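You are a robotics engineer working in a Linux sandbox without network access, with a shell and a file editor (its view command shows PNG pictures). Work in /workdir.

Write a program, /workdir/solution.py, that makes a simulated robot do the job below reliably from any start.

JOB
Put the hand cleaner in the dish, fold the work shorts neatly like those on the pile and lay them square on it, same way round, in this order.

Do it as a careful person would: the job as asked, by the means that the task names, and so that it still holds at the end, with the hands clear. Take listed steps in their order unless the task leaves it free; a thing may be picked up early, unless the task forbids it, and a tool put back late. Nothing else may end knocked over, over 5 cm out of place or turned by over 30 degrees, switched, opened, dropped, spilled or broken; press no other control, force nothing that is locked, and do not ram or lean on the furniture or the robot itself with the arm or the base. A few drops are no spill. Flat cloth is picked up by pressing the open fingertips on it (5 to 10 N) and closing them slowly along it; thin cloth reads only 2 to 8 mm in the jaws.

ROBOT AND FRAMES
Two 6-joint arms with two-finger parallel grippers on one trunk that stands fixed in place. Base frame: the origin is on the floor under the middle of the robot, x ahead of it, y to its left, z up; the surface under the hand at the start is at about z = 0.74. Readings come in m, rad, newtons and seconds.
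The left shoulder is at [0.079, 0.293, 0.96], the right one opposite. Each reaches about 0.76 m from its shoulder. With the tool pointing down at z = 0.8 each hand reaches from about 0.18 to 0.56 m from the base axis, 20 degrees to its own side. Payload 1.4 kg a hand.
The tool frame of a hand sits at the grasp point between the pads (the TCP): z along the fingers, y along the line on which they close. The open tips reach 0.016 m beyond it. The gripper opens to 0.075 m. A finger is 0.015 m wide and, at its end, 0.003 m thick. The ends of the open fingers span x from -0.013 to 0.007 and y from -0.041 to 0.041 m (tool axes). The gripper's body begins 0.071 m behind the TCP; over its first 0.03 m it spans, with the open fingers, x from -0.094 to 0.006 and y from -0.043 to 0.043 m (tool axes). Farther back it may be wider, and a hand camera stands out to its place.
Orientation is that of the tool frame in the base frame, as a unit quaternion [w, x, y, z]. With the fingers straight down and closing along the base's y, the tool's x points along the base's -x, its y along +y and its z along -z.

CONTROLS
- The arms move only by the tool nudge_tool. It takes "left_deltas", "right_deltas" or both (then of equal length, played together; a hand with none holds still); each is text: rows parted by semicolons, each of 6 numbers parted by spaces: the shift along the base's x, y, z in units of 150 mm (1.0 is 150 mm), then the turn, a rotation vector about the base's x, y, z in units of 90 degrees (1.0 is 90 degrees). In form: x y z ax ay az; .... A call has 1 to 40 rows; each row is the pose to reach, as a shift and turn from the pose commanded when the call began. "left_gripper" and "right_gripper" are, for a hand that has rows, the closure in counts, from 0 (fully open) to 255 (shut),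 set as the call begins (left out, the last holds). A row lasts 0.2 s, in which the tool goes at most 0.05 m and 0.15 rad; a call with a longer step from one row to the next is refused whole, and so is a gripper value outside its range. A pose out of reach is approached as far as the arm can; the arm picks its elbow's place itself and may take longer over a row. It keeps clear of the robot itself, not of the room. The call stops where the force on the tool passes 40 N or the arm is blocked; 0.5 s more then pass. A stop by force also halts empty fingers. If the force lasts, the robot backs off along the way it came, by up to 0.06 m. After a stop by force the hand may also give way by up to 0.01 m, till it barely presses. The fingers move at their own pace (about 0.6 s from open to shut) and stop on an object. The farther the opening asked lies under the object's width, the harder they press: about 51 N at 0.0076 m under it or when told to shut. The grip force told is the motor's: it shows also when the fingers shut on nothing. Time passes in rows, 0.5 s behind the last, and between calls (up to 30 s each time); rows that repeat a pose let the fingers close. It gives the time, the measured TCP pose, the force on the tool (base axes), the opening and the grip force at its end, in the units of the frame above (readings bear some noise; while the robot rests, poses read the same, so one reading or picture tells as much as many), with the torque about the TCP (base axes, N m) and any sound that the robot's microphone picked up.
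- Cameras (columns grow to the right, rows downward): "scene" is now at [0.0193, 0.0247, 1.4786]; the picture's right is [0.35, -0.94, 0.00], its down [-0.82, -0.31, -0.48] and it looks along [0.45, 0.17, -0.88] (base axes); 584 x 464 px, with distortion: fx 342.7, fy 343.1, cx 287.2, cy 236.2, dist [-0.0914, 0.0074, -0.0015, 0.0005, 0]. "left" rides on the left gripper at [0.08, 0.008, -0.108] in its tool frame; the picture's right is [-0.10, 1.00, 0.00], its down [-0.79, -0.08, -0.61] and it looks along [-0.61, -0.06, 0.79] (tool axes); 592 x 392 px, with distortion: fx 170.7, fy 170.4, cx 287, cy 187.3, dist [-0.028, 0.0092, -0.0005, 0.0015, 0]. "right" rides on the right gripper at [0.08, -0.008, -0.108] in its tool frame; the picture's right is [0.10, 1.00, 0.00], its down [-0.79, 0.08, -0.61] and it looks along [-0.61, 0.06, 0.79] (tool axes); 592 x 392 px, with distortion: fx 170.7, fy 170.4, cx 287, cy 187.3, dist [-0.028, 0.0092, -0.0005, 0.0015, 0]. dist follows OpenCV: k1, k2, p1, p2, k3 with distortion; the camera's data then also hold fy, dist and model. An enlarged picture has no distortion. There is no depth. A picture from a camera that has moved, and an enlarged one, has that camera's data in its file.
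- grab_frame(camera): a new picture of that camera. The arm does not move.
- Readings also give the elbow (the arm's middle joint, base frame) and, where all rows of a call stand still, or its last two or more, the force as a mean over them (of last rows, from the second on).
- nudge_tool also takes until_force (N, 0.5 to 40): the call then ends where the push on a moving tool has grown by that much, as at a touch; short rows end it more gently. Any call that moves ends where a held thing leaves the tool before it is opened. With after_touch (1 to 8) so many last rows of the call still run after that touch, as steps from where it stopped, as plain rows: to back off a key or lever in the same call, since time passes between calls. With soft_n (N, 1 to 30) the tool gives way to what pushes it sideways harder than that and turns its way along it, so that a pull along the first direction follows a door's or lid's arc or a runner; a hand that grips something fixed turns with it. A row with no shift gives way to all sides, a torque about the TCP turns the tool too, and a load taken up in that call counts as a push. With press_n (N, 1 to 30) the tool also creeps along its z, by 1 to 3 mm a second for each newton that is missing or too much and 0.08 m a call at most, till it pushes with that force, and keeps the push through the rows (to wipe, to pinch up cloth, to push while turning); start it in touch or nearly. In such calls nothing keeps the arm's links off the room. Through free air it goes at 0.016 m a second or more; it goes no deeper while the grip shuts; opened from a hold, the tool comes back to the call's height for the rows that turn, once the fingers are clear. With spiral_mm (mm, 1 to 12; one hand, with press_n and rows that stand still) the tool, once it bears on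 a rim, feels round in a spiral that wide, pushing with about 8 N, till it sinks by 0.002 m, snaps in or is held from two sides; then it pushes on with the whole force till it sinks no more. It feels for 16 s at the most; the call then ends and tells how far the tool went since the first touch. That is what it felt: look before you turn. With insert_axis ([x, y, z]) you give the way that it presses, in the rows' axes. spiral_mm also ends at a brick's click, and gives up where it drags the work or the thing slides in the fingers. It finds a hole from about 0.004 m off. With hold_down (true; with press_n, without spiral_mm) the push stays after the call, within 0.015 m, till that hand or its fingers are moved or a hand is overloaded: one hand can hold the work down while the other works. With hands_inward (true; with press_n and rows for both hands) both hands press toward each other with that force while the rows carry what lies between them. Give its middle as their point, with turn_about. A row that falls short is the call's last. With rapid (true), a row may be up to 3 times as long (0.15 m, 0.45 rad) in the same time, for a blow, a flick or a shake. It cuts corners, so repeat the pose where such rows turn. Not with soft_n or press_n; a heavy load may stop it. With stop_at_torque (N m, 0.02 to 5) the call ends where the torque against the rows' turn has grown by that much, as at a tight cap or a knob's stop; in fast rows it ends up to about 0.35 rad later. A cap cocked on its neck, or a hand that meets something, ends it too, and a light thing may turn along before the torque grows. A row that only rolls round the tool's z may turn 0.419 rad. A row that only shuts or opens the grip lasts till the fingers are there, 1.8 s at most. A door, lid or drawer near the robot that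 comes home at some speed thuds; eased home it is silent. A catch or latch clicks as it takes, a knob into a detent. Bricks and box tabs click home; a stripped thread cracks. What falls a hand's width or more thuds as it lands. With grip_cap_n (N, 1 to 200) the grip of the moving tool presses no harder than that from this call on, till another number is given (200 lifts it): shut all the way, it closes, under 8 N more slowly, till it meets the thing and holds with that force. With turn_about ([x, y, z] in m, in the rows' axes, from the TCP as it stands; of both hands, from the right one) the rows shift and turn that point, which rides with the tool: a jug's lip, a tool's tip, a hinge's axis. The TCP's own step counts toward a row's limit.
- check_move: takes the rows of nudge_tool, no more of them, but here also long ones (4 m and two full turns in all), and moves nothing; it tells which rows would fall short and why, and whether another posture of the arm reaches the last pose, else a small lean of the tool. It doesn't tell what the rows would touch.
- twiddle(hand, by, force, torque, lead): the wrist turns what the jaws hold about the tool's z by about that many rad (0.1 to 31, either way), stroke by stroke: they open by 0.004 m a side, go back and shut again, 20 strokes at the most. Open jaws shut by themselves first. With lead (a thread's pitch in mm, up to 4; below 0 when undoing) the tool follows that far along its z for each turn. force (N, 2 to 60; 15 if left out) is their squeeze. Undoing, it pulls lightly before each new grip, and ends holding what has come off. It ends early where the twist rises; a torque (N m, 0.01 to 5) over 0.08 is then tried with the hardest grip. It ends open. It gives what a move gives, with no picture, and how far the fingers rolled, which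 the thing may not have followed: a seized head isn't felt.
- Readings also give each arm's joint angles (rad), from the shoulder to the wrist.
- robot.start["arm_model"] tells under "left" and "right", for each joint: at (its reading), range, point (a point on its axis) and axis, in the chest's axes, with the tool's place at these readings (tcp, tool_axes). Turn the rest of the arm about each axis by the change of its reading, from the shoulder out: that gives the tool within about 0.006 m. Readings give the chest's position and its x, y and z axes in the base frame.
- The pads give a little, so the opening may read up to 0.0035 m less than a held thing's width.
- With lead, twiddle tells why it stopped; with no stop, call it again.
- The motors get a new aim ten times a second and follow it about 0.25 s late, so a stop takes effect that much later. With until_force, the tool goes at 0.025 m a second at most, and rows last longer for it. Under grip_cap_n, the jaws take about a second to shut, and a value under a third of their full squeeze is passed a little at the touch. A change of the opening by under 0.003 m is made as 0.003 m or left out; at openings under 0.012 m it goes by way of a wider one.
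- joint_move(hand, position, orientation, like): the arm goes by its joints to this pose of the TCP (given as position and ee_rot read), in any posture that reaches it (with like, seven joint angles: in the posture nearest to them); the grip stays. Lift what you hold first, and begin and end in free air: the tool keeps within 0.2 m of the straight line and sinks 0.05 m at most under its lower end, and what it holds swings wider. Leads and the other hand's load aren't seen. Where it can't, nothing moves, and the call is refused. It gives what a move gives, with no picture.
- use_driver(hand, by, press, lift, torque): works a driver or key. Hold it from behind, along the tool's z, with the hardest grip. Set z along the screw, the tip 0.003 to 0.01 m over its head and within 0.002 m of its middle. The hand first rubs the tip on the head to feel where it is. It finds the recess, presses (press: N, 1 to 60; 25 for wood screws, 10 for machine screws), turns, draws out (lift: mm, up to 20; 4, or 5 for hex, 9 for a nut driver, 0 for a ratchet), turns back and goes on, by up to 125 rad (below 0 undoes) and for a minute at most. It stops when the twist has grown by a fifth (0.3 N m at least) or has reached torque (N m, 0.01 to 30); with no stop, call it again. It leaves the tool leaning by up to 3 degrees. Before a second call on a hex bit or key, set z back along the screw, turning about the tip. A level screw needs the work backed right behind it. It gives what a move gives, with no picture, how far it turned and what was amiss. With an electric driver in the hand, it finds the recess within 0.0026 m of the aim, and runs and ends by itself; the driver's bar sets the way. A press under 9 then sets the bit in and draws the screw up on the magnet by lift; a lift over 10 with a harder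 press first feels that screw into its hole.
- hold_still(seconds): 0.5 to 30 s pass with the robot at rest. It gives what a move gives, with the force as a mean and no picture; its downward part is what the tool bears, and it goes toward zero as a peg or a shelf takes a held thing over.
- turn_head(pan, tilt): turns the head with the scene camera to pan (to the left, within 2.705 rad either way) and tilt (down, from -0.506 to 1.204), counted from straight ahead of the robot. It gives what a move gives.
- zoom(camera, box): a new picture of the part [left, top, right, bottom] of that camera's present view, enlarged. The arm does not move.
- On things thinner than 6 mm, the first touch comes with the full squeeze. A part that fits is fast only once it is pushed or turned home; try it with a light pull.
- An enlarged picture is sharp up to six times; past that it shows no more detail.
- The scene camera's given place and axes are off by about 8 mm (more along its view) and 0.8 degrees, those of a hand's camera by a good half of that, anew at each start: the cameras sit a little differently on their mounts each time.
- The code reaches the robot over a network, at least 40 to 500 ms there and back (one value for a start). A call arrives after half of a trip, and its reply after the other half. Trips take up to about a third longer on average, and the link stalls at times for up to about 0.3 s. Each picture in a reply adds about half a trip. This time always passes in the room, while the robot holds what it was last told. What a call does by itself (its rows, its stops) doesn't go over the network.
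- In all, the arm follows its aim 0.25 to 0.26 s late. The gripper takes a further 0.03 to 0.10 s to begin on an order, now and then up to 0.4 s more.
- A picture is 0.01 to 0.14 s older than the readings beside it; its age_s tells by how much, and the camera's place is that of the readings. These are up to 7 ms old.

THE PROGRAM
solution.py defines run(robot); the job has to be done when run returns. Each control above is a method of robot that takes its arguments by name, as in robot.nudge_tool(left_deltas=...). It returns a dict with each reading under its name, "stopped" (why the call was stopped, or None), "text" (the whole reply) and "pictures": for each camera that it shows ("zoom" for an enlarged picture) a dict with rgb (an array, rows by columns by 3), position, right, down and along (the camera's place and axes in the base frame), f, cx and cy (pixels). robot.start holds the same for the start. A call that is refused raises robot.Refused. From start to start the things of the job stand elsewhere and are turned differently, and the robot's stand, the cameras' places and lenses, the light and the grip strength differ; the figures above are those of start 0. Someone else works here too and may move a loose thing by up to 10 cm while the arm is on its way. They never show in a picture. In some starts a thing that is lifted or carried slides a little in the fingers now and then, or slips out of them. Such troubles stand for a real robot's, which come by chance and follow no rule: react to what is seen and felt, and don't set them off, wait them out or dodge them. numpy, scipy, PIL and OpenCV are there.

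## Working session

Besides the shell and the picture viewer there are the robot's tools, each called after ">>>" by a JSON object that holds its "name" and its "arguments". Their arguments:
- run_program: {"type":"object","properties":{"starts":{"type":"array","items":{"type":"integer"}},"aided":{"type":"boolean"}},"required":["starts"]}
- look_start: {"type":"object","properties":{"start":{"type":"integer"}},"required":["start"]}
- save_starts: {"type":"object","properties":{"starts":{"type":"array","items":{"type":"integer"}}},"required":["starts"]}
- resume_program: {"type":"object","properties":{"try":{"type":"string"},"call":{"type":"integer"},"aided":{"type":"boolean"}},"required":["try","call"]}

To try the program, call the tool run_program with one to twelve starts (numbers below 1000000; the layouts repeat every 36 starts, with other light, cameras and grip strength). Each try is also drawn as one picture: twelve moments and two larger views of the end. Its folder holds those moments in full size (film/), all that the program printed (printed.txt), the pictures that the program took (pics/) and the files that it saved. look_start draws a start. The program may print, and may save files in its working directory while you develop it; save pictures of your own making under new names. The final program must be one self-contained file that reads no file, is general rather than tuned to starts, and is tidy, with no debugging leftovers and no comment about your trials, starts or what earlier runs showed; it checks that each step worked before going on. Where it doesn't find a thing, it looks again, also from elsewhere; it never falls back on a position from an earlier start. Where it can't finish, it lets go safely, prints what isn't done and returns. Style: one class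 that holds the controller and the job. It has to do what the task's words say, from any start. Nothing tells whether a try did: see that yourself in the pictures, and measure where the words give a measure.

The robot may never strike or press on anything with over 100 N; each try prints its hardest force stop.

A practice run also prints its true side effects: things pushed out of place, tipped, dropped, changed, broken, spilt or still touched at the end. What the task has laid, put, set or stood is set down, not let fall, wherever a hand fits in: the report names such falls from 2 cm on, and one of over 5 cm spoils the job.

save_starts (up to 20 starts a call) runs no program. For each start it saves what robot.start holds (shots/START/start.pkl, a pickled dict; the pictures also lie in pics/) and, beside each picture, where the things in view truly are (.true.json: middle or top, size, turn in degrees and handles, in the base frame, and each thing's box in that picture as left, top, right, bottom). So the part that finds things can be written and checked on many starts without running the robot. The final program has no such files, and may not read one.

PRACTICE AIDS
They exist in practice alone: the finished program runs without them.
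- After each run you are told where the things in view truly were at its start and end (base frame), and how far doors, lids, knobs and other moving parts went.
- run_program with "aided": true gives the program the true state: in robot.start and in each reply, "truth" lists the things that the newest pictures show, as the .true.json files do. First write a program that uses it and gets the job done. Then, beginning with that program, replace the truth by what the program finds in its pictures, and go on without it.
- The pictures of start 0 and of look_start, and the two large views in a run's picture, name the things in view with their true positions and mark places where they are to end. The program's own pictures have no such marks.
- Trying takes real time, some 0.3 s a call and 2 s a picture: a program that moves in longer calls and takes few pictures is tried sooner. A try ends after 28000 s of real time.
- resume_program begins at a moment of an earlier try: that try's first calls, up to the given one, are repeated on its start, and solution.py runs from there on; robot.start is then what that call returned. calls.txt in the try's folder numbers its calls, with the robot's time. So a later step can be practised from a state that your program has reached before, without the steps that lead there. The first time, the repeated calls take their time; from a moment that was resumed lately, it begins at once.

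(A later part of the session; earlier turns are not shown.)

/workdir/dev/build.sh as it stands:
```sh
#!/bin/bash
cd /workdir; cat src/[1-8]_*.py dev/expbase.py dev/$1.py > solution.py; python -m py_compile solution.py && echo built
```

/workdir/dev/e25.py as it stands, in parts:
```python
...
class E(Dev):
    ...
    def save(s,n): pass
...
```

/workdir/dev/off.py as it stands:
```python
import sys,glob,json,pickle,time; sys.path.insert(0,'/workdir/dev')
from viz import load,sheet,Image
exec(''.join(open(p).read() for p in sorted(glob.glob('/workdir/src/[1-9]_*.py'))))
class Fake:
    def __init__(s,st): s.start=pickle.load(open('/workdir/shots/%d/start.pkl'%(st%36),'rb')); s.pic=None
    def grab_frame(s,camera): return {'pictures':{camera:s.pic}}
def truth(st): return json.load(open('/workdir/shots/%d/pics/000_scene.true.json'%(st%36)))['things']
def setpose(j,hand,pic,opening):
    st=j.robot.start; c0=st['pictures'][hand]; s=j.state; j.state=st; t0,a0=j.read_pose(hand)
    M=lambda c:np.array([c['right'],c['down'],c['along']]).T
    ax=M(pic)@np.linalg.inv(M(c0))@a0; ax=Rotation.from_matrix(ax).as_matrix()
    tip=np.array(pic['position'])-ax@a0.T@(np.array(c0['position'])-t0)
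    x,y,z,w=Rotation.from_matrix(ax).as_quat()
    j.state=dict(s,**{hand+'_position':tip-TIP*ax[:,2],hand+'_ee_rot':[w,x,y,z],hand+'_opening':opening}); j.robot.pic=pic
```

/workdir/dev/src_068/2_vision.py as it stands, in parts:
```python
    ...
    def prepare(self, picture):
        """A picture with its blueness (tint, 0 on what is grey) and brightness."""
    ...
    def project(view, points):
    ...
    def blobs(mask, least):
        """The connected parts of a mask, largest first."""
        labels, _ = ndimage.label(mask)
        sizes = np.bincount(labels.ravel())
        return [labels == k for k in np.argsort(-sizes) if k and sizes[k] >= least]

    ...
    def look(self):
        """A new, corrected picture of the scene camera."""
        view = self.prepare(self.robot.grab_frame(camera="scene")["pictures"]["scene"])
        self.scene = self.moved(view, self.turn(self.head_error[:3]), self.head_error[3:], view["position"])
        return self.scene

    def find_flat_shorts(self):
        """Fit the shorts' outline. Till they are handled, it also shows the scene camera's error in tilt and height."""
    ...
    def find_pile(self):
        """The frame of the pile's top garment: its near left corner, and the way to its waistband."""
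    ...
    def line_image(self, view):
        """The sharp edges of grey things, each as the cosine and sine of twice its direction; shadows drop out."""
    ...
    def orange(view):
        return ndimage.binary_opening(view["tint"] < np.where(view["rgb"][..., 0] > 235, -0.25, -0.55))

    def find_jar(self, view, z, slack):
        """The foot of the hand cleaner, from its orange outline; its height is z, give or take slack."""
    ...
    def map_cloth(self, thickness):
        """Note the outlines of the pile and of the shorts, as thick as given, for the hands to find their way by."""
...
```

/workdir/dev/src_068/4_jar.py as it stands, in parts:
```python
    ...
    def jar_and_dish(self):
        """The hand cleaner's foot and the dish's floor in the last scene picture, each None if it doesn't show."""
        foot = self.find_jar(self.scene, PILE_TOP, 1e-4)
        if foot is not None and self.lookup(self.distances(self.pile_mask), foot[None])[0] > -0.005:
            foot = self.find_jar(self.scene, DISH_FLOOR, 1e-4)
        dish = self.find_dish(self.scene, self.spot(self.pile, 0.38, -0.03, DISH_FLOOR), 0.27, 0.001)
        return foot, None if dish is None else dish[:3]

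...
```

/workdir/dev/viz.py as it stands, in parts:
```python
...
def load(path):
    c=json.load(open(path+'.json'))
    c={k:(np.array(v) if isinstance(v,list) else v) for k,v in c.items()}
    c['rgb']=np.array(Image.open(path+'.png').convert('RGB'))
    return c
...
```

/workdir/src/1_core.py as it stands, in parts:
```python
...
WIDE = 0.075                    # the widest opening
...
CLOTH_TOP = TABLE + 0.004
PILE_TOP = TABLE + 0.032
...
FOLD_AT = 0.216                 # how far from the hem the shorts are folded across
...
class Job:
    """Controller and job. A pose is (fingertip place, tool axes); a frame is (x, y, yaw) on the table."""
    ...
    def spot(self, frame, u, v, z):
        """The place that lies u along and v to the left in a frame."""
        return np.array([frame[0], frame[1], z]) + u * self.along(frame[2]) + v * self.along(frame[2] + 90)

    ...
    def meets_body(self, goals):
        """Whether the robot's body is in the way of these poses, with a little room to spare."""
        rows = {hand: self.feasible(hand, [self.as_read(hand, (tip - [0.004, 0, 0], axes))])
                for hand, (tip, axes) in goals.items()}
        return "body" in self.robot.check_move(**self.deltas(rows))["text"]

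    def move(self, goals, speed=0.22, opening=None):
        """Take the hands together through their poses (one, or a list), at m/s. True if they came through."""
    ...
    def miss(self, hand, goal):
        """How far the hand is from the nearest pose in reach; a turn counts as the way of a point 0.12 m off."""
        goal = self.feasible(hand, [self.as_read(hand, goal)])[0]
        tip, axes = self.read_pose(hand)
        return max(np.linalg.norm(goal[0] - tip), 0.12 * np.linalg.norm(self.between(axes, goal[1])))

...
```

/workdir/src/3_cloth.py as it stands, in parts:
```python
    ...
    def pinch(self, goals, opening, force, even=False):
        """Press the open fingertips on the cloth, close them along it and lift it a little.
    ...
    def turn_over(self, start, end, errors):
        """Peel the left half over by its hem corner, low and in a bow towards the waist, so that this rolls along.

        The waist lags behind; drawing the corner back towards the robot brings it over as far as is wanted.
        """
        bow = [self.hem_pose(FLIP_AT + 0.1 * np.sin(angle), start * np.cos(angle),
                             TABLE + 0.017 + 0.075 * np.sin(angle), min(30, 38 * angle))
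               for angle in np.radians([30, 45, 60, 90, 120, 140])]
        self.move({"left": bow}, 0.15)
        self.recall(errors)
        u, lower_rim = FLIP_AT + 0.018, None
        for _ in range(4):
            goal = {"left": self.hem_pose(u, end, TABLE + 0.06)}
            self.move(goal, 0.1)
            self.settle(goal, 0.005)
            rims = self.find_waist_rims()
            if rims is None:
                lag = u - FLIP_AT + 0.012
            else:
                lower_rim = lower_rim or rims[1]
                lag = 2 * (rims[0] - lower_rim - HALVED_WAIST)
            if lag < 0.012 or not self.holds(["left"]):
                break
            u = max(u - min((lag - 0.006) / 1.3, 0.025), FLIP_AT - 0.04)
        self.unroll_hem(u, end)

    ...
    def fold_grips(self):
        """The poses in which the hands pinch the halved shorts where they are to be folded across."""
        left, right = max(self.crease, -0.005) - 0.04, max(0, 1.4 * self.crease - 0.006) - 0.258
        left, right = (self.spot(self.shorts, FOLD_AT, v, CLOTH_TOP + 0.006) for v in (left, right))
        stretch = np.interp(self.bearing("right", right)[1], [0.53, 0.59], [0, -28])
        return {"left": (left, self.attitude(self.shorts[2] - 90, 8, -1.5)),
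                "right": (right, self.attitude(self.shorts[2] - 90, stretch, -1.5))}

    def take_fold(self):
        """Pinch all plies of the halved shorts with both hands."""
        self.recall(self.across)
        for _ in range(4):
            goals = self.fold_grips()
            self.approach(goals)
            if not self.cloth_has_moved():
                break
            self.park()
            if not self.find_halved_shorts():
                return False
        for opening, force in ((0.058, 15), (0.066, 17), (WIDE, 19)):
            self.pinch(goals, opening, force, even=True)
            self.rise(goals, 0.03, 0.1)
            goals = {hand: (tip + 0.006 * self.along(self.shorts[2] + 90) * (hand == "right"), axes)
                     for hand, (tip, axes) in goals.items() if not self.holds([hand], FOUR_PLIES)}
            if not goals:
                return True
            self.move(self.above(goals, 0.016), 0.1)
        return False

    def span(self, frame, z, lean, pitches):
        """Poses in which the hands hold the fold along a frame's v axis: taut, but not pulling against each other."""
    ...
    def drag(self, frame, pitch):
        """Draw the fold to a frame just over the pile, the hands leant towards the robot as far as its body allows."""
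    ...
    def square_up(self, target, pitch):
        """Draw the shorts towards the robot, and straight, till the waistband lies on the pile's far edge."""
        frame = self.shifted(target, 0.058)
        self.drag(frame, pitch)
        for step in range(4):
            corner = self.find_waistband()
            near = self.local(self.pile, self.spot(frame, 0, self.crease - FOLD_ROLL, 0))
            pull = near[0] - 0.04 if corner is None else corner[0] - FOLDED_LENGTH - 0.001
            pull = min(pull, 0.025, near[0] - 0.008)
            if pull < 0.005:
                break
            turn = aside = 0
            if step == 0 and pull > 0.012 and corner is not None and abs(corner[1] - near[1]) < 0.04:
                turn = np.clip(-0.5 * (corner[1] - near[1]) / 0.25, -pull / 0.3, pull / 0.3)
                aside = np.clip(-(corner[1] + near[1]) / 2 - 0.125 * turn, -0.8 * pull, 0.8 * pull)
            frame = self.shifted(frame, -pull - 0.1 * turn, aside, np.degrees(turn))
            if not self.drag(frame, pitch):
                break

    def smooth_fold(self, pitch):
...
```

```bash
cd /workdir; python - <<'E'
import re
p='src/3_cloth.py'; s=open(p).read()
s=s.replace('''        for _ in range(4):
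            while lean > -20 and self.meets_body(self.span(frame, PILE_TOP + 0.025, lean, (pitch, 10))):
                lean -= 4
            goals = self.span(frame, PILE_TOP + 0.025, lean, (pitch, 10))
            if max(self.miss(hand, goal) for hand, goal in goals.items()) < 0.005:
                break
            if not self.move(goals, 0.06):
                return False
        return True
''','''        for _ in range(4):
            while lean > -20 and self.meets_body(self.span(frame, PILE_TOP + 0.025, lean, (pitch, 10))):
                lean -= 4
            goals = self.span(frame, PILE_TOP + 0.025, lean, (pitch, 10))
            if max(self.miss(hand, goal) for hand, goal in goals.items()) < 0.005:
                break
            if not self.move(goals, 0.06):
                lean = max(lean - 4, -22)
''')
s=s.replace('''            if not self.drag(frame, pitch):
                break
''','''            self.drag(frame, pitch)
''')
s=s.replace("((0.058, 15), (0.066, 17), (WIDE, 19))","((0.066, 16), (WIDE, 18), (WIDE, 20))")
open(p,'w').write(s)
E
dev/build.sh f1
```

```text
built
```

>>> {"name": "run_program", "arguments": {"starts": [16,21,14,26,32,20], "aided": true}}

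```text
start 16: the program ran to its end; ended at 198 s after 122 calls; force stops 0; side effects: none; picture: runs/094_start16/film.png
truly, at the start (base frame, m): hand cleaner middle [0.409, -0.234, 0.798], turned -88.0 degrees; dish top [0.633, -0.138, 0.744], turned -93.0 degrees; blue work shorts middle [0.518, 0.29, 0.743], its own corners (two of the hem, then the upper outer ends) [[0.264, 0.594, 0.746], [0.297, -0.039, 0.746], [0.77, 0.104, 0.747], [0.749, 0.497, 0.751]], the middle of its top edge [0.76, 0.303, 0.742], 100% lying open; folded blue shorts middle [0.414, -0.277, 0.764], turned -87.0 degrees; folded blue shorts middle [0.395, -0.279, 0.748], turned -90.0 degrees; dish middle [0.633, -0.138, 0.75], turned -93.0 degrees
truly, at the end (base frame, m): hand cleaner middle [0.63, -0.143, 0.77], turned -76.0 degrees; dish top [0.633, -0.138, 0.744], turned -93.0 degrees; blue work shorts middle [0.392, -0.245, 0.781], its own corners (two of the hem, then the upper outer ends) [[0.482, -0.404, 0.773], [0.478, -0.42, 0.778], [0.537, -0.309, 0.776], [0.519, -0.308, 0.797]], the middle of its top edge [0.533, -0.119, 0.788], 30% lying open
layout 16 jar True; [jar 30] pinch 9.0; rim None rim 200 rim 188
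 HALF hem -5 30 waist -14 3 top 0.772; crease 5; [half 65] pinch 6.4 7.6; drawn 35 -18 -36; [held 78] [draped 89] band 298 -20 at 58 -37 58 -241; band 279 -8 at 34 -27 37 -230; band 270 -8 at 27 -25 31 -228; [square 105] !108 lB; !109 lB; !110 lB; !111 lB; !112 lB; !113 lB; RESULT hems 200 -288 / 195 -304 waists 242 -194 / 260 -196 neck 266 -6 top 0.801 m 210 dif 108
Done.

start 21: the program ran to its end; ended at 178 s after 105 calls; force stops 0; side effects: none; picture: runs/094_start21/film.png
truly, at the start (base frame, m): hand cleaner middle [0.312, -0.282, 0.798], turned -88.0 degrees; dish top [0.544, -0.154, 0.744], turned -107.0 degrees; blue work shorts middle [0.418, 0.19, 0.743], its own corners (two of the hem, then the upper outer ends) [[0.164, 0.494, 0.746], [0.197, -0.139, 0.746], [0.67, 0.004, 0.747], [0.649, 0.397, 0.751]], the middle of its top edge [0.66, 0.202, 0.742], 100% lying open; folded blue shorts middle [0.318, -0.326, 0.764], turned -87.0 degrees; folded blue shorts middle [0.299, -0.328, 0.748], turned -90.0 degrees; dish middle [0.544, -0.154, 0.75], turned -107.0 degrees
truly, at the end (base frame, m): hand cleaner middle [0.545, -0.153, 0.77], turned -33.0 degrees; dish top [0.544, -0.154, 0.744], turned -107.0 degrees; blue work shorts middle [0.316, -0.29, 0.782], its own corners (two of the hem, then the upper outer ends) [[0.414, -0.425, 0.772], [0.421, -0.448, 0.772], [0.46, -0.353, 0.774], [0.447, -0.341, 0.793]], the middle of its top edge [0.443, -0.156, 0.779], 29% lying open; folded blue shorts middle [0.317, -0.326, 0.764], turned -87.0 degrees; folded blue shorts middle [0.299, -0.328, 0.748], turned -90.0 degrees
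layout 21 jar True; [jar 24] pinch 3.4; rim 211 rim 196
 HALF hem 3 27 waist -6 11 top 0.769; crease 4; [half 55] pinch 7.3 6.2; drawn 22 -38 -39; [held 66] [draped 77] band 286 8 at 57 -35 58 -260; band 274 3 at 47 -32 37 -256; [square 93] RESULT hems 230 -262 / 235 -285 waists 267 -180 / 279 -192 neck 273 5 top 0.801 m 221 dif 93
Done.

start 14: the program ran to its end; ended at 168 s after 130 calls; force stops 0; side effects: none; picture: runs/094_start14/film.png
truly, at the start (base frame, m): hand cleaner middle [0.362, -0.232, 0.798], turned -88.0 degrees; dish top [0.601, -0.198, 0.744], turned -88.0 degrees; blue work shorts middle [0.468, 0.24, 0.743], its own corners (two of the hem, then the upper outer ends) [[0.214, 0.544, 0.746], [0.247, -0.089, 0.746], [0.72, 0.054, 0.747], [0.699, 0.447, 0.751]], the middle of its top edge [0.71, 0.252, 0.742], 100% lying open; folded blue shorts middle [0.368, -0.275, 0.764], turned -86.0 degrees; folded blue shorts middle [0.349, -0.277, 0.748], turned -89.0 degrees; dish middle [0.601, -0.198, 0.75], turned -88.0 degrees
truly, at the end (base frame, m): hand cleaner middle [0.598, -0.198, 0.77], turned -63.0 degrees; dish top [0.601, -0.198, 0.744], turned -88.0 degrees; blue work shorts middle [0.354, -0.243, 0.781], its own corners (two of the hem, then the upper outer ends) [[0.431, -0.426, 0.773], [0.437, -0.424, 0.777], [0.487, -0.304, 0.774], [0.482, -0.283, 0.808]], the middle of its top edge [0.482, -0.106, 0.779], 30% lying open; folded blue shorts middle [0.368, -0.275, 0.764], turned -86.0 degrees
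layout 14 jar True; [jar 26] pinch 4.2; rim 206 rim 189
 HALF hem 3 2 waist -3 5 top 0.767; crease 1; [half 58] pinch 6.1 7.6; drawn 33 -27 -32; [held 72] [draped 83] band 303 -12 at 60 -35 58 -254; band 279 -8 at 29 -27 32 -243; band 279 -8 at 29 -27 32 -243; band 273 -4 at 23 -26 26 -242; [square 118] RESULT hems 191 -313 / 197 -311 waists 252 -174 / 256 -195 neck 265 3 top 0.808 m 213 dif 116
Done.

start 26: the program ran to its end; ended at 148 s after 120 calls; force stops 0; side effects: none; picture: runs/094_start26/film.png
truly, at the start (base frame, m): hand cleaner middle [0.372, -0.281, 0.798], turned -93.0 degrees; dish top [0.62, -0.234, 0.744], turned -112.0 degrees; blue work shorts middle [0.468, 0.19, 0.743], its own corners (two of the hem, then the upper outer ends) [[0.214, 0.494, 0.746], [0.247, -0.139, 0.746], [0.72, 0.004, 0.747], [0.699, 0.397, 0.751]], the middle of its top edge [0.71, 0.202, 0.742], 100% lying open; folded blue shorts middle [0.374, -0.325, 0.764], turned -91.0 degrees; folded blue shorts middle [0.354, -0.325, 0.748], turned -94.0 degrees; dish middle [0.62, -0.234, 0.75], turned -112.0 degrees
truly, at the end (base frame, m): hand cleaner middle [0.619, -0.238, 0.77], turned -66.0 degrees; dish top [0.62, -0.234, 0.744], turned -112.0 degrees; blue work shorts middle [0.355, -0.289, 0.78], its own corners (two of the hem, then the upper outer ends) [[0.415, -0.477, 0.774], [0.43, -0.472, 0.781], [0.5, -0.351, 0.776], [0.481, -0.354, 0.796]], the middle of its top edge [0.501, -0.168, 0.795], 32% lying open; folded blue shorts middle [0.374, -0.325, 0.764], turned -91.0 degrees
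layout 26 jar True; [jar 26] pinch 3.4; rim 204 rim 191
 HALF hem -7 3 waist -10 -8 top 0.766; crease 3; [half 59] pinch 6.7 7.3; drawn 23 -33 -35; [held 70] [draped 81] band 303 -20 at 61 -36 58 -240; band 280 -4 at 34 -26 37 -230; band 270 -3 at 24 -26 26 -231; [square 108] RESULT hems 183 -309 / 198 -304 waists 246 -185 / 265 -182 neck 263 1 top 0.802 m 209 dif 122
Done.

start 32: the program ran to its end; ended at 167 s after 114 calls; force stops 0; side effects: none; picture: runs/094_start32/film.png
truly, at the start (base frame, m): hand cleaner middle [0.308, -0.231, 0.798], turned -90.0 degrees; dish top [0.552, -0.072, 0.744], turned -53.0 degrees; blue work shorts middle [0.418, 0.29, 0.743], its own corners (two of the hem, then the upper outer ends) [[0.164, 0.594, 0.746], [0.197, -0.039, 0.746], [0.67, 0.104, 0.747], [0.649, 0.497, 0.751]], the middle of its top edge [0.66, 0.302, 0.742], 100% lying open; folded blue shorts middle [0.312, -0.275, 0.764], turned -89.0 degrees; folded blue shorts middle [0.293, -0.278, 0.748], turned -92.0 degrees; dish middle [0.552, -0.072, 0.75], turned -53.0 degrees
truly, at the end (base frame, m): hand cleaner middle [0.55, -0.072, 0.77], turned -33.0 degrees; dish top [0.552, -0.072, 0.744], turned -53.0 degrees; blue work shorts middle [0.305, -0.262, 0.782], its own corners (two of the hem, then the upper outer ends) [[0.403, -0.394, 0.759], [0.429, -0.404, 0.742], [0.432, -0.348, 0.781], [0.404, -0.352, 0.8]], the middle of its top edge [0.439, -0.164, 0.796], 29% lying open
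layout 32 jar True; [jar 26] pinch 6.3; rim 212 rim None
 HALF hem 10 24 waist -7 7 top 0.772; crease 1; [half 56] pinch 7.3 5.9; pinch 7.3; drawn 25 -46 -51; [held 76] [draped 87] band 291 -48 at 61 -33 60 -255; band 269 -45 at 42 -32 42 -253; [square 100] RESULT hems 228 -279 / 254 -289 waists 230 -237 / 258 -233 neck 268 -49 top 0.805 m 241 dif 56
Done.

start 20: the program ran to its end; ended at 171 s after 109 calls; force stops 0; side effects: none; picture: runs/094_start20/film.png
truly, at the start (base frame, m): hand cleaner middle [0.306, -0.284, 0.798], turned -89.0 degrees; dish top [0.612, -0.126, 0.744], turned -100.0 degrees; blue work shorts middle [0.418, 0.24, 0.743], its own corners (two of the hem, then the upper outer ends) [[0.164, 0.544, 0.746], [0.197, -0.089, 0.746], [0.67, 0.054, 0.747], [0.649, 0.447, 0.751]], the middle of its top edge [0.66, 0.252, 0.742], 100% lying open; folded blue shorts middle [0.311, -0.328, 0.764], turned -88.0 degrees; folded blue shorts middle [0.291, -0.331, 0.748], turned -91.0 degrees; dish middle [0.612, -0.126, 0.75], turned -100.0 degrees
truly, at the end (base frame, m): hand cleaner middle [0.608, -0.129, 0.77], turned -20.0 degrees; dish top [0.611, -0.127, 0.744], turned -101.0 degrees; blue work shorts middle [0.297, -0.3, 0.781], its own corners (two of the hem, then the upper outer ends) [[0.37, -0.482, 0.773], [0.378, -0.485, 0.777], [0.449, -0.355, 0.777], [0.434, -0.349, 0.796]], the middle of its top edge [0.439, -0.161, 0.783], 31% lying open
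layout 20 jar True; [jar 26] pinch 3.7; rim 209 rim 190
 HALF hem -3 9 waist -4 6 top 0.766; crease 2; [half 55] pinch 7.9 6.5; drawn 21 -42 -56; [held 66] [draped 77] band 294 -13 at 62 -39 58 -229; !94 lB; !94 stopped in row 3 (left hand): the arm was blocked; the commanded pose is now the measured one; band 271 -68 at 39 -32 43 -213; [square 98] RESULT hems 193 -314 / 200 -317 waists 261 -183 / 276 -190 neck 273 4 top 0.8 m 205 dif 127
Done.
```

```bash
cd /workdir/dev; python res.py 094 -1: 3 0.9
```

```text
(no output)
```

View /workdir/pics/a.png

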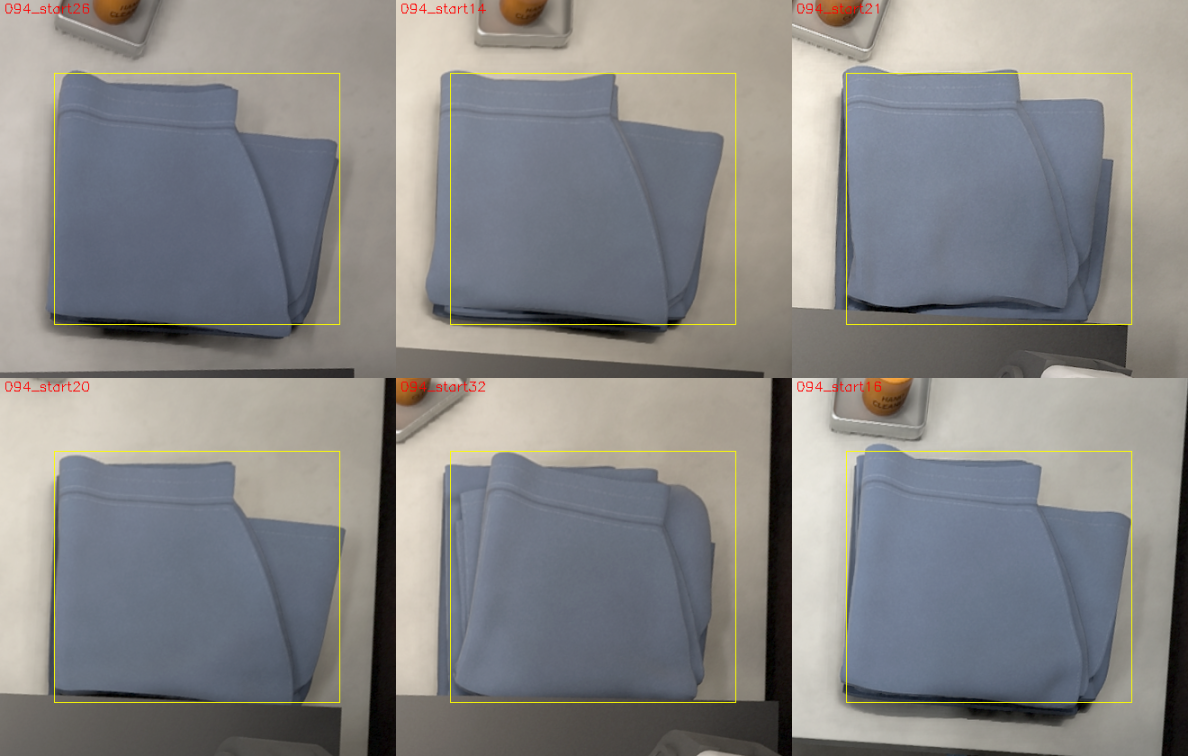

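```bash
cd /workdir; grep -n "for opening, force" -A3 runs/090_start3/solution.py | head; grep -n "def fold_grips" -A9 runs/090_start3/solution.py; grep -ho "pinch [0-9.]* [0-9.]*;" runs/090*/printed.txt runs/091*/printed.txt
```

```text
738:    def fold_grips(self):
739-        """The poses in which the hands pinch the halved shorts where they are to be folded across."""
740-        left, right = max(self.crease, -0.005) - 0.04, max(0, 1.4 * self.crease - 0.006) - 0.258
741-        left, right = (self.spot(self.shorts, FOLD_AT + u, v, CLOTH_TOP + 0.006)
742-                       for u, v in ((FOLD_SKEW, left), (-FOLD_SKEW, right)))
743-        stretch = np.interp(self.bearing("right", right)[1], [0.53, 0.59], [0, -28])
744-        return {"left": (left, self.attitude(self.shorts[2] - 90, 8, -1.5)),
745-                "right": (right, self.attitude(self.shorts[2] - 90, stretch, -1.5))}
746-
747-    def take_fold(self):
pinch 7.0 8.8;
pinch 10.9 8.7;
pinch 8.1 8.4;
pinch 8.0 8.6;
pinch 8.1 9.5;
pinch 7.8 8.3;
pinch 7.8 8.9;
pinch 8.1 8.7;
pinch 8.5 7.6;
pinch 7.6 6.1;
pinch 8.1 6.4;
pinch 3.6 6.0;
pinch 7.3 5.9;
pinch 6.7 10.6;
```

```bash
cd /workdir; sed -n 747,770p runs/090_start3/solution.py; grep -n "^FOLD" runs/090_start3/solution.py
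```

```text
    def take_fold(self):
        """Pinch all plies of the halved shorts with both hands."""
        self.recall(self.across)
        for _ in range(4):
            goals = self.fold_grips()
            self.approach(goals)
            if not self.cloth_has_moved():
                break
            self.park()
            if not self.find_halved_shorts():
                return False
        for force in (15, 17, 19):
            self.pinch(goals, WIDE, force)
            self.rise(goals, 0.03, 0.1)
            goals = {hand: (tip + 0.006 * self.along(self.shorts[2] + 90) * (hand == "right"), axes)
                     for hand, (tip, axes) in goals.items() if not self.holds([hand], FOUR_PLIES)}
            if not goals:
                return True
            self.move(self.above(goals, 0.016), 0.1)
        return False

    def span(self, frame, z, lean, pitches):
        """Poses in which the hands hold the fold along a frame's v axis: taut, but not pulling against each other."""
        way = self.pose("left")[0] - self.pose("right")[0]
29:FOLDED_LENGTH, FOLDED_WIDTH = 0.272, 0.317
32:FOLD_AT = 0.216                 # how far from the hem the shorts are folded across
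33:FOLD_SKEW = 0.005               # the left hand pinches so much nearer to the waist, the right one to the hem
34:FOLD_ROLL = 0.012               # the width that the round of the lengthwise fold takes up
```

```bash
cd /workdir; python - <<'E'
p='src/3_cloth.py'; s=open(p).read()
s=s.replace('''        left, right = (self.spot(self.shorts, FOLD_AT, v, CLOTH_TOP + 0.006) for v in (left, right))
''','''        left, right = (self.spot(self.shorts, FOLD_AT + u, v, CLOTH_TOP + 0.006)
                       for u, v in ((FOLD_SKEW, left), (-FOLD_SKEW, right)))
''')
s=s.replace('''        for opening, force in ((0.066, 16), (WIDE, 18), (WIDE, 20)):
            self.pinch(goals, opening, force, even=True)''','''        for force in (15, 17, 19):
            self.pinch(goals, WIDE, force, even=True)''')
open(p,'w').write(s)
p='src/1_core.py'; s=open(p).read()
s=s.replace('''FOLD_ROLL = 0.012''','''FOLD_SKEW = 0.004               # the left hand pinches so much nearer to the waist, the right one to the hem
FOLD_ROLL = 0.012''')
open(p,'w').write(s)
E
dev/build.sh f1
```

```text
built
```

>>> {"name": "run_program", "arguments": {"starts": [36,37,38,42,43,44,45,47], "aided": true}}

```text
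start 36: the program ran to its end; ended at 155 s after 109 calls; force stops 0; side effects: none; picture: runs/095_start36/film.png
truly, at the start (base frame, m): hand cleaner middle [0.409, -0.25, 0.798], turned -87.0 degrees; dish top [0.661, -0.146, 0.744], turned -82.0 degrees; blue work shorts middle [0.5, 0.342, 0.743], its own corners (two of the hem, then the upper outer ends) [[0.238, 0.639, 0.746], [0.288, 0.007, 0.746], [0.756, 0.163, 0.747], [0.725, 0.554, 0.751]], the middle of its top edge [0.741, 0.361, 0.742], 100% lying open; folded blue shorts middle [0.416, -0.293, 0.764], turned -86.0 degrees; folded blue shorts middle [0.397, -0.294, 0.748], turned -88.0 degrees
truly, at the end (base frame, m): hand cleaner middle [0.656, -0.146, 0.77], turned -72.0 degrees; dish top [0.661, -0.146, 0.744], turned -82.0 degrees; blue work shorts middle [0.404, -0.274, 0.781], its own corners (two of the hem, then the upper outer ends) [[0.472, -0.457, 0.765], [0.486, -0.457, 0.776], [0.558, -0.311, 0.775], [0.551, -0.31, 0.793]], the middle of its top edge [0.533, -0.123, 0.789], 31% lying open; folded blue shorts middle [0.416, -0.293, 0.764], turned -86.0 degrees
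layout 0 jar True; [jar 27] pinch 3.7; rim None rim None
 HALF hem 3 -2 waist 0 2 top 0.766; crease 3; [half 59] pinch 8.0 8.3; drawn 41 -19 -37; [held 73] [draped 84] band 294 -10 at 58 -37 57 -259; band 274 -2 at 35 -27 36 -251; [square 96] RESULT hems 183 -326 / 197 -326 waists 272 -184 / 279 -186 neck 268 3 top 0.8 m 201 dif 141
Done.

start 37: the program ran to its end; ended at 215 s after 162 calls; force stops 0; side effects: none; picture: runs/095_start37/film.png
truly, at the start (base frame, m): hand cleaner middle [0.359, -0.243, 0.798], turned -92.0 degrees; dish top [0.721, -0.102, 0.744], turned -60.0 degrees; blue work shorts middle [0.468, 0.29, 0.743], its own corners (two of the hem, then the upper outer ends) [[0.214, 0.594, 0.746], [0.247, -0.039, 0.746], [0.72, 0.104, 0.747], [0.699, 0.497, 0.751]], the middle of its top edge [0.71, 0.302, 0.742], 100% lying open; folded blue shorts middle [0.362, -0.287, 0.764], turned -90.0 degrees; folded blue shorts middle [0.342, -0.288, 0.748], turned -93.0 degrees; dish middle [0.721, -0.102, 0.75], turned -60.0 degrees
truly, at the end (base frame, m): hand cleaner middle [0.72, -0.105, 0.77], turned -61.0 degrees; dish top [0.723, -0.1, 0.744], turned -61.0 degrees; blue work shorts middle [0.349, -0.251, 0.781], its own corners (two of the hem, then the upper outer ends) [[0.414, -0.432, 0.774], [0.425, -0.435, 0.776], [0.489, -0.322, 0.775], [0.469, -0.319, 0.794]], the middle of its top edge [0.496, -0.132, 0.792], 31% lying open; folded blue shorts middle [0.362, -0.287, 0.764], turned -90.0 degrees; folded blue shorts middle [0.342, -0.288, 0.748], turned -93.0 degrees
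layout 1 jar True; [jar 77] pinch 3.7; rim 210 rim 190
 HALF hem 2 8 waist -5 5 top 0.769; crease 0; [half 106] pinch 10.2 9.2; drawn 33 -36 -51; [held 118] [draped 129] band 299 1 at 60 -37 59 -256; band 281 -3 at 37 -33 30 -252; band 275 -3 at 29 -32 22 -250; [square 149] RESULT hems 191 -303 / 202 -306 waists 246 -190 / 266 -193 neck 273 -3 top 0.802 m 210 dif 113
Done.

start 38: the program ran to its end; ended at 159 s after 106 calls; force stops 0; side effects: none; picture: runs/095_start38/film.png
truly, at the start (base frame, m): hand cleaner middle [0.371, -0.301, 0.798], turned -89.0 degrees; dish top [0.72, -0.162, 0.744], turned -78.0 degrees; blue work shorts middle [0.468, 0.24, 0.743], its own corners (two of the hem, then the upper outer ends) [[0.214, 0.544, 0.746], [0.247, -0.089, 0.746], [0.72, 0.054, 0.747], [0.699, 0.447, 0.751]], the middle of its top edge [0.71, 0.252, 0.742], 100% lying open; folded blue shorts middle [0.376, -0.344, 0.764], turned -88.0 degrees; folded blue shorts middle [0.356, -0.347, 0.748], turned -90.0 degrees; dish middle [0.72, -0.162, 0.75], turned -78.0 degrees
truly, at the end (base frame, m): hand cleaner middle [0.716, -0.164, 0.77], turned -54.0 degrees; dish top [0.72, -0.162, 0.744], turned -78.0 degrees; blue work shorts middle [0.376, -0.322, 0.781], its own corners (two of the hem, then the upper outer ends) [[0.453, -0.485, 0.754], [0.476, -0.486, 0.757], [0.517, -0.371, 0.772], [0.513, -0.373, 0.791]], the middle of its top edge [0.503, -0.181, 0.788], 30% lying open; folded blue shorts middle [0.376, -0.344, 0.764], turned -88.0 degrees; folded blue shorts middle [0.356, -0.347, 0.748], turned -90.0 degrees
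layout 2 jar True; [jar 31] pinch 3.6; rim 203 rim 191
 HALF hem 6 -5 waist 3 3 top 0.766; crease 5; [half 60] pinch 6.7 6.7; drawn 35 -36 -36; [held 73] [draped 84] band 287 -2 at 61 -35 58 -261; band 277 0 at 47 -31 43 -256; [square 94] RESULT hems 211 -302 / 234 -303 waists 275 -192 / 279 -190 neck 272 0 top 0.798 m 220 dif 113
Done.

start 42: the program ran to its end; ended at 153 s after 115 calls; force stops 0; side effects: none; picture: runs/095_start42/film.png
truly, at the start (base frame, m): hand cleaner middle [0.358, -0.275, 0.798], turned -92.0 degrees; dish top [0.709, -0.159, 0.744], turned -124.0 degrees; blue work shorts middle [0.468, 0.24, 0.743], its own corners (two of the hem, then the upper outer ends) [[0.214, 0.544, 0.746], [0.247, -0.089, 0.746], [0.72, 0.054, 0.747], [0.699, 0.447, 0.751]], the middle of its top edge [0.71, 0.252, 0.742], 100% lying open; folded blue shorts middle [0.361, -0.319, 0.764], turned -90.0 degrees; folded blue shorts middle [0.341, -0.32, 0.748], turned -93.0 degrees; dish middle [0.709, -0.159, 0.75], turned -124.0 degrees
truly, at the end (base frame, m): hand cleaner middle [0.708, -0.162, 0.77], turned -54.0 degrees; dish top [0.709, -0.159, 0.744], turned -124.0 degrees; blue work shorts middle [0.361, -0.296, 0.781], its own corners (two of the hem, then the upper outer ends) [[0.428, -0.471, 0.756], [0.441, -0.479, 0.769], [0.485, -0.359, 0.774], [0.488, -0.355, 0.8]], the middle of its top edge [0.499, -0.17, 0.779], 30% lying open; folded blue shorts middle [0.361, -0.319, 0.764], turned -90.0 degrees
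layout 6 jar True; [jar 27] pinch 3.9; rim 201 rim 189
 HALF hem 6 -1 waist -2 2 top 0.769; crease 2; [half 58] pinch 8.3 8.5; drawn 26 -38 -38; [held 70] [draped 81] band 286 -13 at 53 -38 57 -258; band 277 -8 at 43 -28 46 -248; [square 102] RESULT hems 206 -310 / 219 -318 waists 266 -194 / 263 -198 neck 277 -9 top 0.801 m 220 dif 120
Done.

start 43: the program ran to its end; ended at 6 s after 3 calls; force stops 0; side effects: none; picture: runs/095_start43/film.png
truly, at the start (base frame, m): hand cleaner middle [0.321, -0.297, 0.798], turned -94.0 degrees; blue work shorts middle [0.418, 0.19, 0.743], its own corners (two of the hem, then the upper outer ends) [[0.164, 0.494, 0.746], [0.197, -0.139, 0.746], [0.67, 0.004, 0.747], [0.649, 0.397, 0.751]], the middle of its top edge [0.66, 0.202, 0.742], 100% lying open; folded blue shorts middle [0.322, -0.341, 0.764], turned -93.0 degrees; folded blue shorts middle [0.302, -0.339, 0.748], turned -95.0 degrees; dish middle [0.625, -0.252, 0.75], turned -127.0 degrees
truly, at the end (base frame, m): hand cleaner middle [0.321, -0.297, 0.798], turned -94.0 degrees; dish top [0.625, -0.252, 0.744], turned -127.0 degrees; blue work shorts middle [0.418, 0.19, 0.743], its own corners (two of the hem, then the upper outer ends) [[0.164, 0.494, 0.746], [0.197, -0.139, 0.746], [0.67, 0.004, 0.747], [0.649, 0.397, 0.751]], the middle of its top edge [0.66, 0.202, 0.742], 100% lying open
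layout 7 jar False; [jar 3]Not done: putting the hand cleaner in the dish; folding the shorts lengthwise; folding the shorts across and laying them on the pile

start 44: the program ran to its end; ended at 174 s after 133 calls; force stops 0; side effects: none; picture: runs/095_start44/film.png
truly, at the start (base frame, m): hand cleaner middle [0.371, -0.239, 0.798], turned -90.0 degrees; dish top [0.637, -0.09, 0.744], turned -113.0 degrees; blue work shorts middle [0.468, 0.24, 0.743], its own corners (two of the hem, then the upper outer ends) [[0.214, 0.544, 0.746], [0.247, -0.089, 0.746], [0.72, 0.054, 0.747], [0.699, 0.447, 0.751]], the middle of its top edge [0.71, 0.252, 0.742], 100% lying open; folded blue shorts middle [0.375, -0.283, 0.764], turned -89.0 degrees; folded blue shorts middle [0.355, -0.286, 0.748], turned -92.0 degrees; dish middle [0.637, -0.09, 0.75], turned -113.0 degrees
truly, at the end (base frame, m): hand cleaner middle [0.641, -0.091, 0.77], turned -61.0 degrees; dish top [0.637, -0.09, 0.744], turned -113.0 degrees; blue work shorts middle [0.345, -0.239, 0.781], its own corners (two of the hem, then the upper outer ends) [[0.405, -0.422, 0.773], [0.409, -0.436, 0.775], [0.484, -0.308, 0.776], [0.468, -0.293, 0.797]], the middle of its top edge [0.485, -0.111, 0.785], 31% lying open; folded blue shorts middle [0.374, -0.283, 0.764], turned -89.0 degrees; folded blue shorts middle [0.355, -0.286, 0.748], turned -92.0 degrees
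layout 8 jar True; [jar 25] pinch 4.3; rim 212 rim 197 rim 192
 HALF hem 5 14 waist -7 12 top 0.771; crease 2; [half 57] pinch 7.6 8.3; drawn 38 -35 -47; [held 71] [draped 82] band 303 0 at 64 -41 59 -257; !107 stopped in row 2 (left hand): the arm was blocked; the commanded pose is now the measured one; band 289 -16 at 59 -47 35 -241; band None at 21 -38 15 -218; [square 121] RESULT hems 167 -298 / 170 -312 waists 232 -170 / 248 -185 neck 252 12 top 0.802 m 204 dif 127
Done.

start 45: the program ran to its end; ended at 141 s after 100 calls; force stops 0; side effects: none; picture: runs/095_start45/film.png
truly, at the start (base frame, m): hand cleaner middle [0.378, -0.232, 0.798], turned -94.0 degrees; dish top [0.697, -0.051, 0.744], turned -79.0 degrees; blue work shorts middle [0.468, 0.29, 0.743], its own corners (two of the hem, then the upper outer ends) [[0.214, 0.594, 0.746], [0.247, -0.039, 0.746], [0.72, 0.104, 0.747], [0.699, 0.497, 0.751]], the middle of its top edge [0.71, 0.302, 0.742], 100% lying open; folded blue shorts middle [0.378, -0.276, 0.764], turned -93.0 degrees; folded blue shorts middle [0.358, -0.273, 0.748], turned -96.0 degrees
truly, at the end (base frame, m): hand cleaner middle [0.697, -0.055, 0.77], turned -66.0 degrees; dish top [0.697, -0.051, 0.744], turned -79.0 degrees; blue work shorts middle [0.384, -0.257, 0.781], its own corners (two of the hem, then the upper outer ends) [[0.441, -0.424, 0.742], [0.46, -0.43, 0.75], [0.518, -0.312, 0.77], [0.512, -0.322, 0.788]], the middle of its top edge [0.52, -0.128, 0.79], 30% lying open; folded blue shorts middle [0.378, -0.276, 0.764], turned -93.0 degrees
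layout 9 jar True; [jar 30] pinch 4.1; rim None rim None
 HALF hem 11 -10 waist -4 -8 top 0.769; crease 4; [half 60] pinch 7.0 8.1; drawn 30 -33 -55; [held 71] [draped 82] band 276 -2 at 56 -36 56 -255; [square 88] RESULT hems 210 -303 / 229 -307 waists 275 -197 / 281 -187 neck 273 -3 top 0.798 m 217 dif 121
Done.

start 47: the program ran to its end; ended at 196 s after 118 calls; force stops 0; side effects: none; picture: runs/095_start47/film.png
truly, at the start (base frame, m): hand cleaner middle [0.426, -0.227, 0.798], turned -89.0 degrees; dish top [0.699, -0.101, 0.744], turned -59.0 degrees; blue work shorts middle [0.518, 0.24, 0.743], its own corners (two of the hem, then the upper outer ends) [[0.264, 0.544, 0.746], [0.297, -0.089, 0.746], [0.77, 0.054, 0.747], [0.749, 0.446, 0.751]], the middle of its top edge [0.76, 0.252, 0.742], 100% lying open; folded blue shorts middle [0.43, -0.271, 0.764], turned -88.0 degrees; folded blue shorts middle [0.411, -0.273, 0.748], turned -91.0 degrees
truly, at the end (base frame, m): hand cleaner middle [0.694, -0.099, 0.77], turned -85.0 degrees; dish top [0.699, -0.101, 0.744], turned -59.0 degrees; blue work shorts middle [0.419, -0.244, 0.781], its own corners (two of the hem, then the upper outer ends) [[0.5, -0.409, 0.773], [0.52, -0.414, 0.783], [0.568, -0.295, 0.775], [0.551, -0.298, 0.798]], the middle of its top edge [0.551, -0.106, 0.792], 31% lying open; folded blue shorts middle [0.43, -0.271, 0.764], turned -88.0 degrees
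layout 11 jar True; [jar 25] pinch 4.8; rim 204 rim 191
 HALF hem 0 18 waist 0 13 top 0.766; crease -2; [half 60] new571; new607; new532; new577; pinch 8.1 7.2; drawn 32 -23 -21; [held 85] [draped 96] band 293 -11 at 58 -33 58 -255; band 273 -1 at 36 -27 39 -249; [square 106] RESULT hems 204 -298 / 224 -304 waists 259 -189 / 276 -187 neck 266 3 top 0.799 m 216 dif 117
Done.
```

```bash
cd /workdir/dev; python res.py 095 -1: 4 0.75; ls ../runs/095_start43/pics; cat ../runs/095_start43/calls.txt; cat off.py | head -40
```

```text
000_left.json
000_left.png
000_right.json
000_right.png
000_scene.json
000_scene.png
004_scene.json
004_scene.png
1 3.7 s nudge_tool
2 5.1 s turn_head
3 5.3 s grab_frame
import sys,glob,json,pickle,time; sys.path.insert(0,'/workdir/dev')
from viz import load,sheet,Image
exec(''.join(open(p).read() for p in sorted(glob.glob('/workdir/src/[1-9]_*.py'))))
class Fake:
    def __init__(s,st): s.start=pickle.load(open('/workdir/shots/%d/start.pkl'%(st%36),'rb')); s.pic=None
    def grab_frame(s,camera): return {'pictures':{camera:s.pic}}
def truth(st): return json.load(open('/workdir/shots/%d/pics/000_scene.true.json'%(st%36)))['things']
def setpose(j,hand,pic,opening):
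    st=j.robot.start; c0=st['pictures'][hand]; s=j.state; j.state=st; t0,a0=j.read_pose(hand)
    M=lambda c:np.array([c['right'],c['down'],c['along']]).T
    ax=M(pic)@np.linalg.inv(M(c0))@a0; ax=Rotation.from_matrix(ax).as_matrix()
    tip=np.array(pic['position'])-ax@a0.T@(np.array(c0['position'])-t0)
    x,y,z,w=Rotation.from_matrix(ax).as_quat()
    j.state=dict(s,**{hand+'_position':tip-TIP*ax[:,2],hand+'_ee_rot':[w,x,y,z],hand+'_opening':opening}); j.robot.pic=pic
```

View /workdir/pics/a.png

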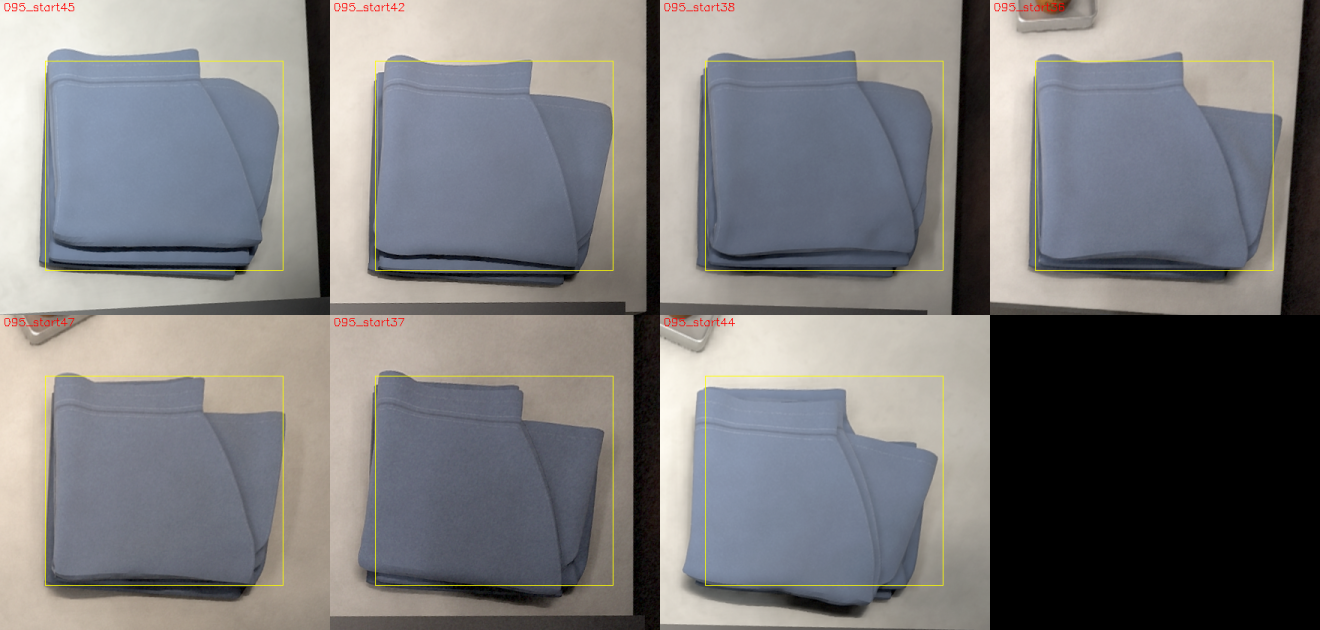

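View /workdir/runs/095_start43/pics/004_scene.png

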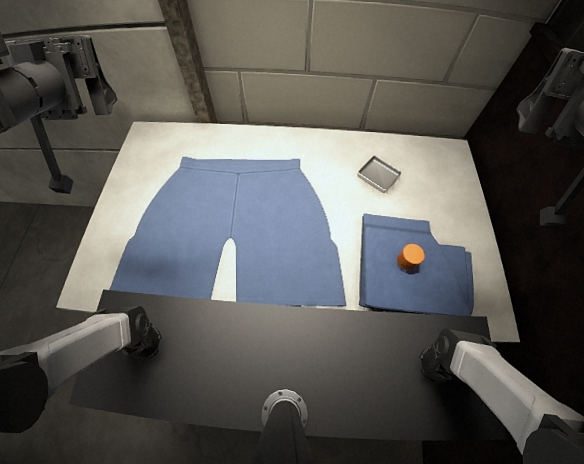

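```bash
cd /workdir/dev; cat > t43.py <<'E'
from off import *
j=Job(Fake(43)); j.robot.pic=load('/workdir/runs/095_start43/pics/004_scene')
j.look(); print(j.find_flat_shorts(), j.find_pile(), j.head_error, j.pile)
j.map_cloth(0)
print(j.find_jar(j.scene,PILE_TOP,1e-4))
import inspect
print(j.jar_and_dish())
v=j.scene
L=j.line_image(v); p=j.project(v,np.array([0.625,-0.252,0.75])).astype(int)
crop=lambda a:cv2.resize(a[p[1]-35:p[1]+35,p[0]-35:p[0]+35],None,fx=7,fy=7,interpolation=cv2.INTER_NEAREST)
m=(np.hypot(L[...,0],L[...,1])*255).astype(np.uint8)
Image.fromarray(np.hstack([crop(v['rgb']),crop(np.dstack([m]*3))])).save('/workdir/pics/a.png')
E
python t43.py
```

```text
True True [ 1.73667930e-03  1.44185097e-02  4.82223300e-07  2.35759572e-06
  3.04769853e-06 -3.22455273e-03] [ 0.18652134 -0.16194461 -3.50599581]
None
(None, array([ 0.61862743, -0.23734073,  0.74384656]))
```

```bash
cd /workdir/dev; cat >> t43.py <<'E'
for part in j.blobs(j.orange(v),10)[:6]:
    print(part.sum(), np.argwhere(part).mean(0), np.percentile(v['tint'][part],[5,25,50,75]), np.median(v['rgb'][part],0))
E
python t43.py | tail -6
cat > t44.py <<'E'
from off import *
import re
for d in sorted(glob.glob('/workdir/runs/09[0145]*'))+sorted(glob.glob('/workdir/shots/*')):
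    ps=sorted(glob.glob(d+'/pics/*scene.png'))
    if not ps: continue
    j=Job.__new__(Job); v=j.prepare(load(ps[min(1,len(ps)-1)][:-4]))
    print(d[9:],[(int(p.sum()),np.argwhere(p).mean(0).round().astype(int).tolist(),round(float(np.percentile(v['tint'][p],25)),2)) for p in j.blobs(j.orange(v),60)[:4]])
E
python t44.py
```

```text
True True [ 1.73667930e-03  1.44185097e-02  4.82223300e-07  2.35759572e-06
  3.04769853e-06 -3.22455273e-03] [ 0.18652134 -0.16194461 -3.50599581]
None
(None, array([ 0.61862743, -0.23734073,  0.74384656]))
449 [256.59020045 410.45211581] [-1.29393821 -0.94887567 -0.84329927 -0.7890774 ] [232. 157.  79.]
runs/090_start17 [(439, [238, 421], -1.79)]
runs/090_start20 [(474, [271, 406], -1.64)]
runs/090_start21 [(611, [266, 421], -1.62)]
runs/090_start24 [(636, [217, 412], -1.73)]
runs/090_start26 [(560, [247, 420], -1.68)]
runs/090_start3 [(561, [244, 391], -1.54)]
runs/090_start4 [(492, [226, 380], -1.57)]
runs/090_start5 [(681, [264, 424], -1.52)]
runs/091_start17 [(438, [239, 421], -1.79)]
runs/091_start20 [(478, [272, 406], -1.63)]
runs/091_start21 [(611, [266, 421], -1.62)]
runs/091_start24 [(640, [218, 412], -1.73)]
runs/091_start26 [(567, [247, 420], -1.69)]
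runs/091_start3 [(558, [244, 391], -1.54)]
runs/094_start14 [(577, [243, 396], -1.55)]
runs/094_start16 [(613, [226, 408], -1.66)]
runs/094_start20 [(478, [271, 405], -1.63)]
runs/094_start21 [(612, [265, 421], -1.63)]
runs/094_start26 [(569, [248, 420], -1.69)]
runs/094_start32 [(621, [272, 400], -1.54)]
runs/095_start36 [(644, [222, 416], -1.73)]
runs/095_start37 [(443, [247, 391], -1.64)]
runs/095_start38 [(679, [243, 444], -1.76)]
runs/095_start42 [(588, [244, 422], -1.67)]
runs/095_start43 [(449, [257, 410], -0.95)]
runs/095_start44 [(578, [243, 400], -1.53)]
runs/095_start45 [(417, [237, 387], -1.17)]
runs/095_start47 [(522, [225, 398], -1.67)]
shots/0 [(755, [267, 475], -1.76)]
shots/1 [(520, [278, 425], -1.71)]
shots/10 [(502, [240, 395], -1.59)]
shots/11 [(560, [305, 438], -1.61)]
shots/12 [(428, [250, 376], -1.57)]
shots/13 [(550, [294, 465], -1.59)]
shots/14 [(654, [284, 442], -1.81)]
shots/15 [(795, [269, 485], -1.92)]
shots/16 [(676, [269, 455], -1.67)]
shots/17 [(486, [300, 447], -1.78)]
shots/18 [(222, [251, 452], -1.13)]
shots/19 [(316, [269, 424], -1.41)]
shots/2 [(212, [285, 438], -1.42)]
shots/20 [(509, [282, 424], -1.65)]
shots/21 [(658, [261, 446], -1.77)]
shots/22 [(523, [275, 437], -1.63)]
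shots/23 [(593, [261, 454], -1.36)]
shots/24 [(400, [250, 461], -1.7)]
shots/25 [(491, [270, 430], -1.04)]
shots/26 [(580, [272, 441], -1.76)]
shots/27 [(653, [293, 445], -1.61)]
shots/28 [(517, [277, 461], -1.71)]
shots/29 [(676, [275, 452], -1.67)]
shots/3 [(595, [264, 427], -1.57)]
shots/30 [(640, [265, 449], -1.47)]
shots/31 [(779, [293, 463], -1.58)]
shots/32 [(669, [315, 454], -1.62)]
shots/33 [(539, [236, 432], -1.64)]
shots/34 [(624, [313, 444], -1.56)]
shots/35 [(547, [245, 437], -1.17)]
shots/4 [(502, [248, 381], -1.53)]
shots/5 [(755, [266, 454], -1.79)]
shots/6 [(375, [278, 438], -1.63)]
shots/7 [(611, [278, 448], -1.79)]
shots/8 [(542, [260, 427], -1.58)]
shots/9 [(686, [313, 459], -1.65)]
```

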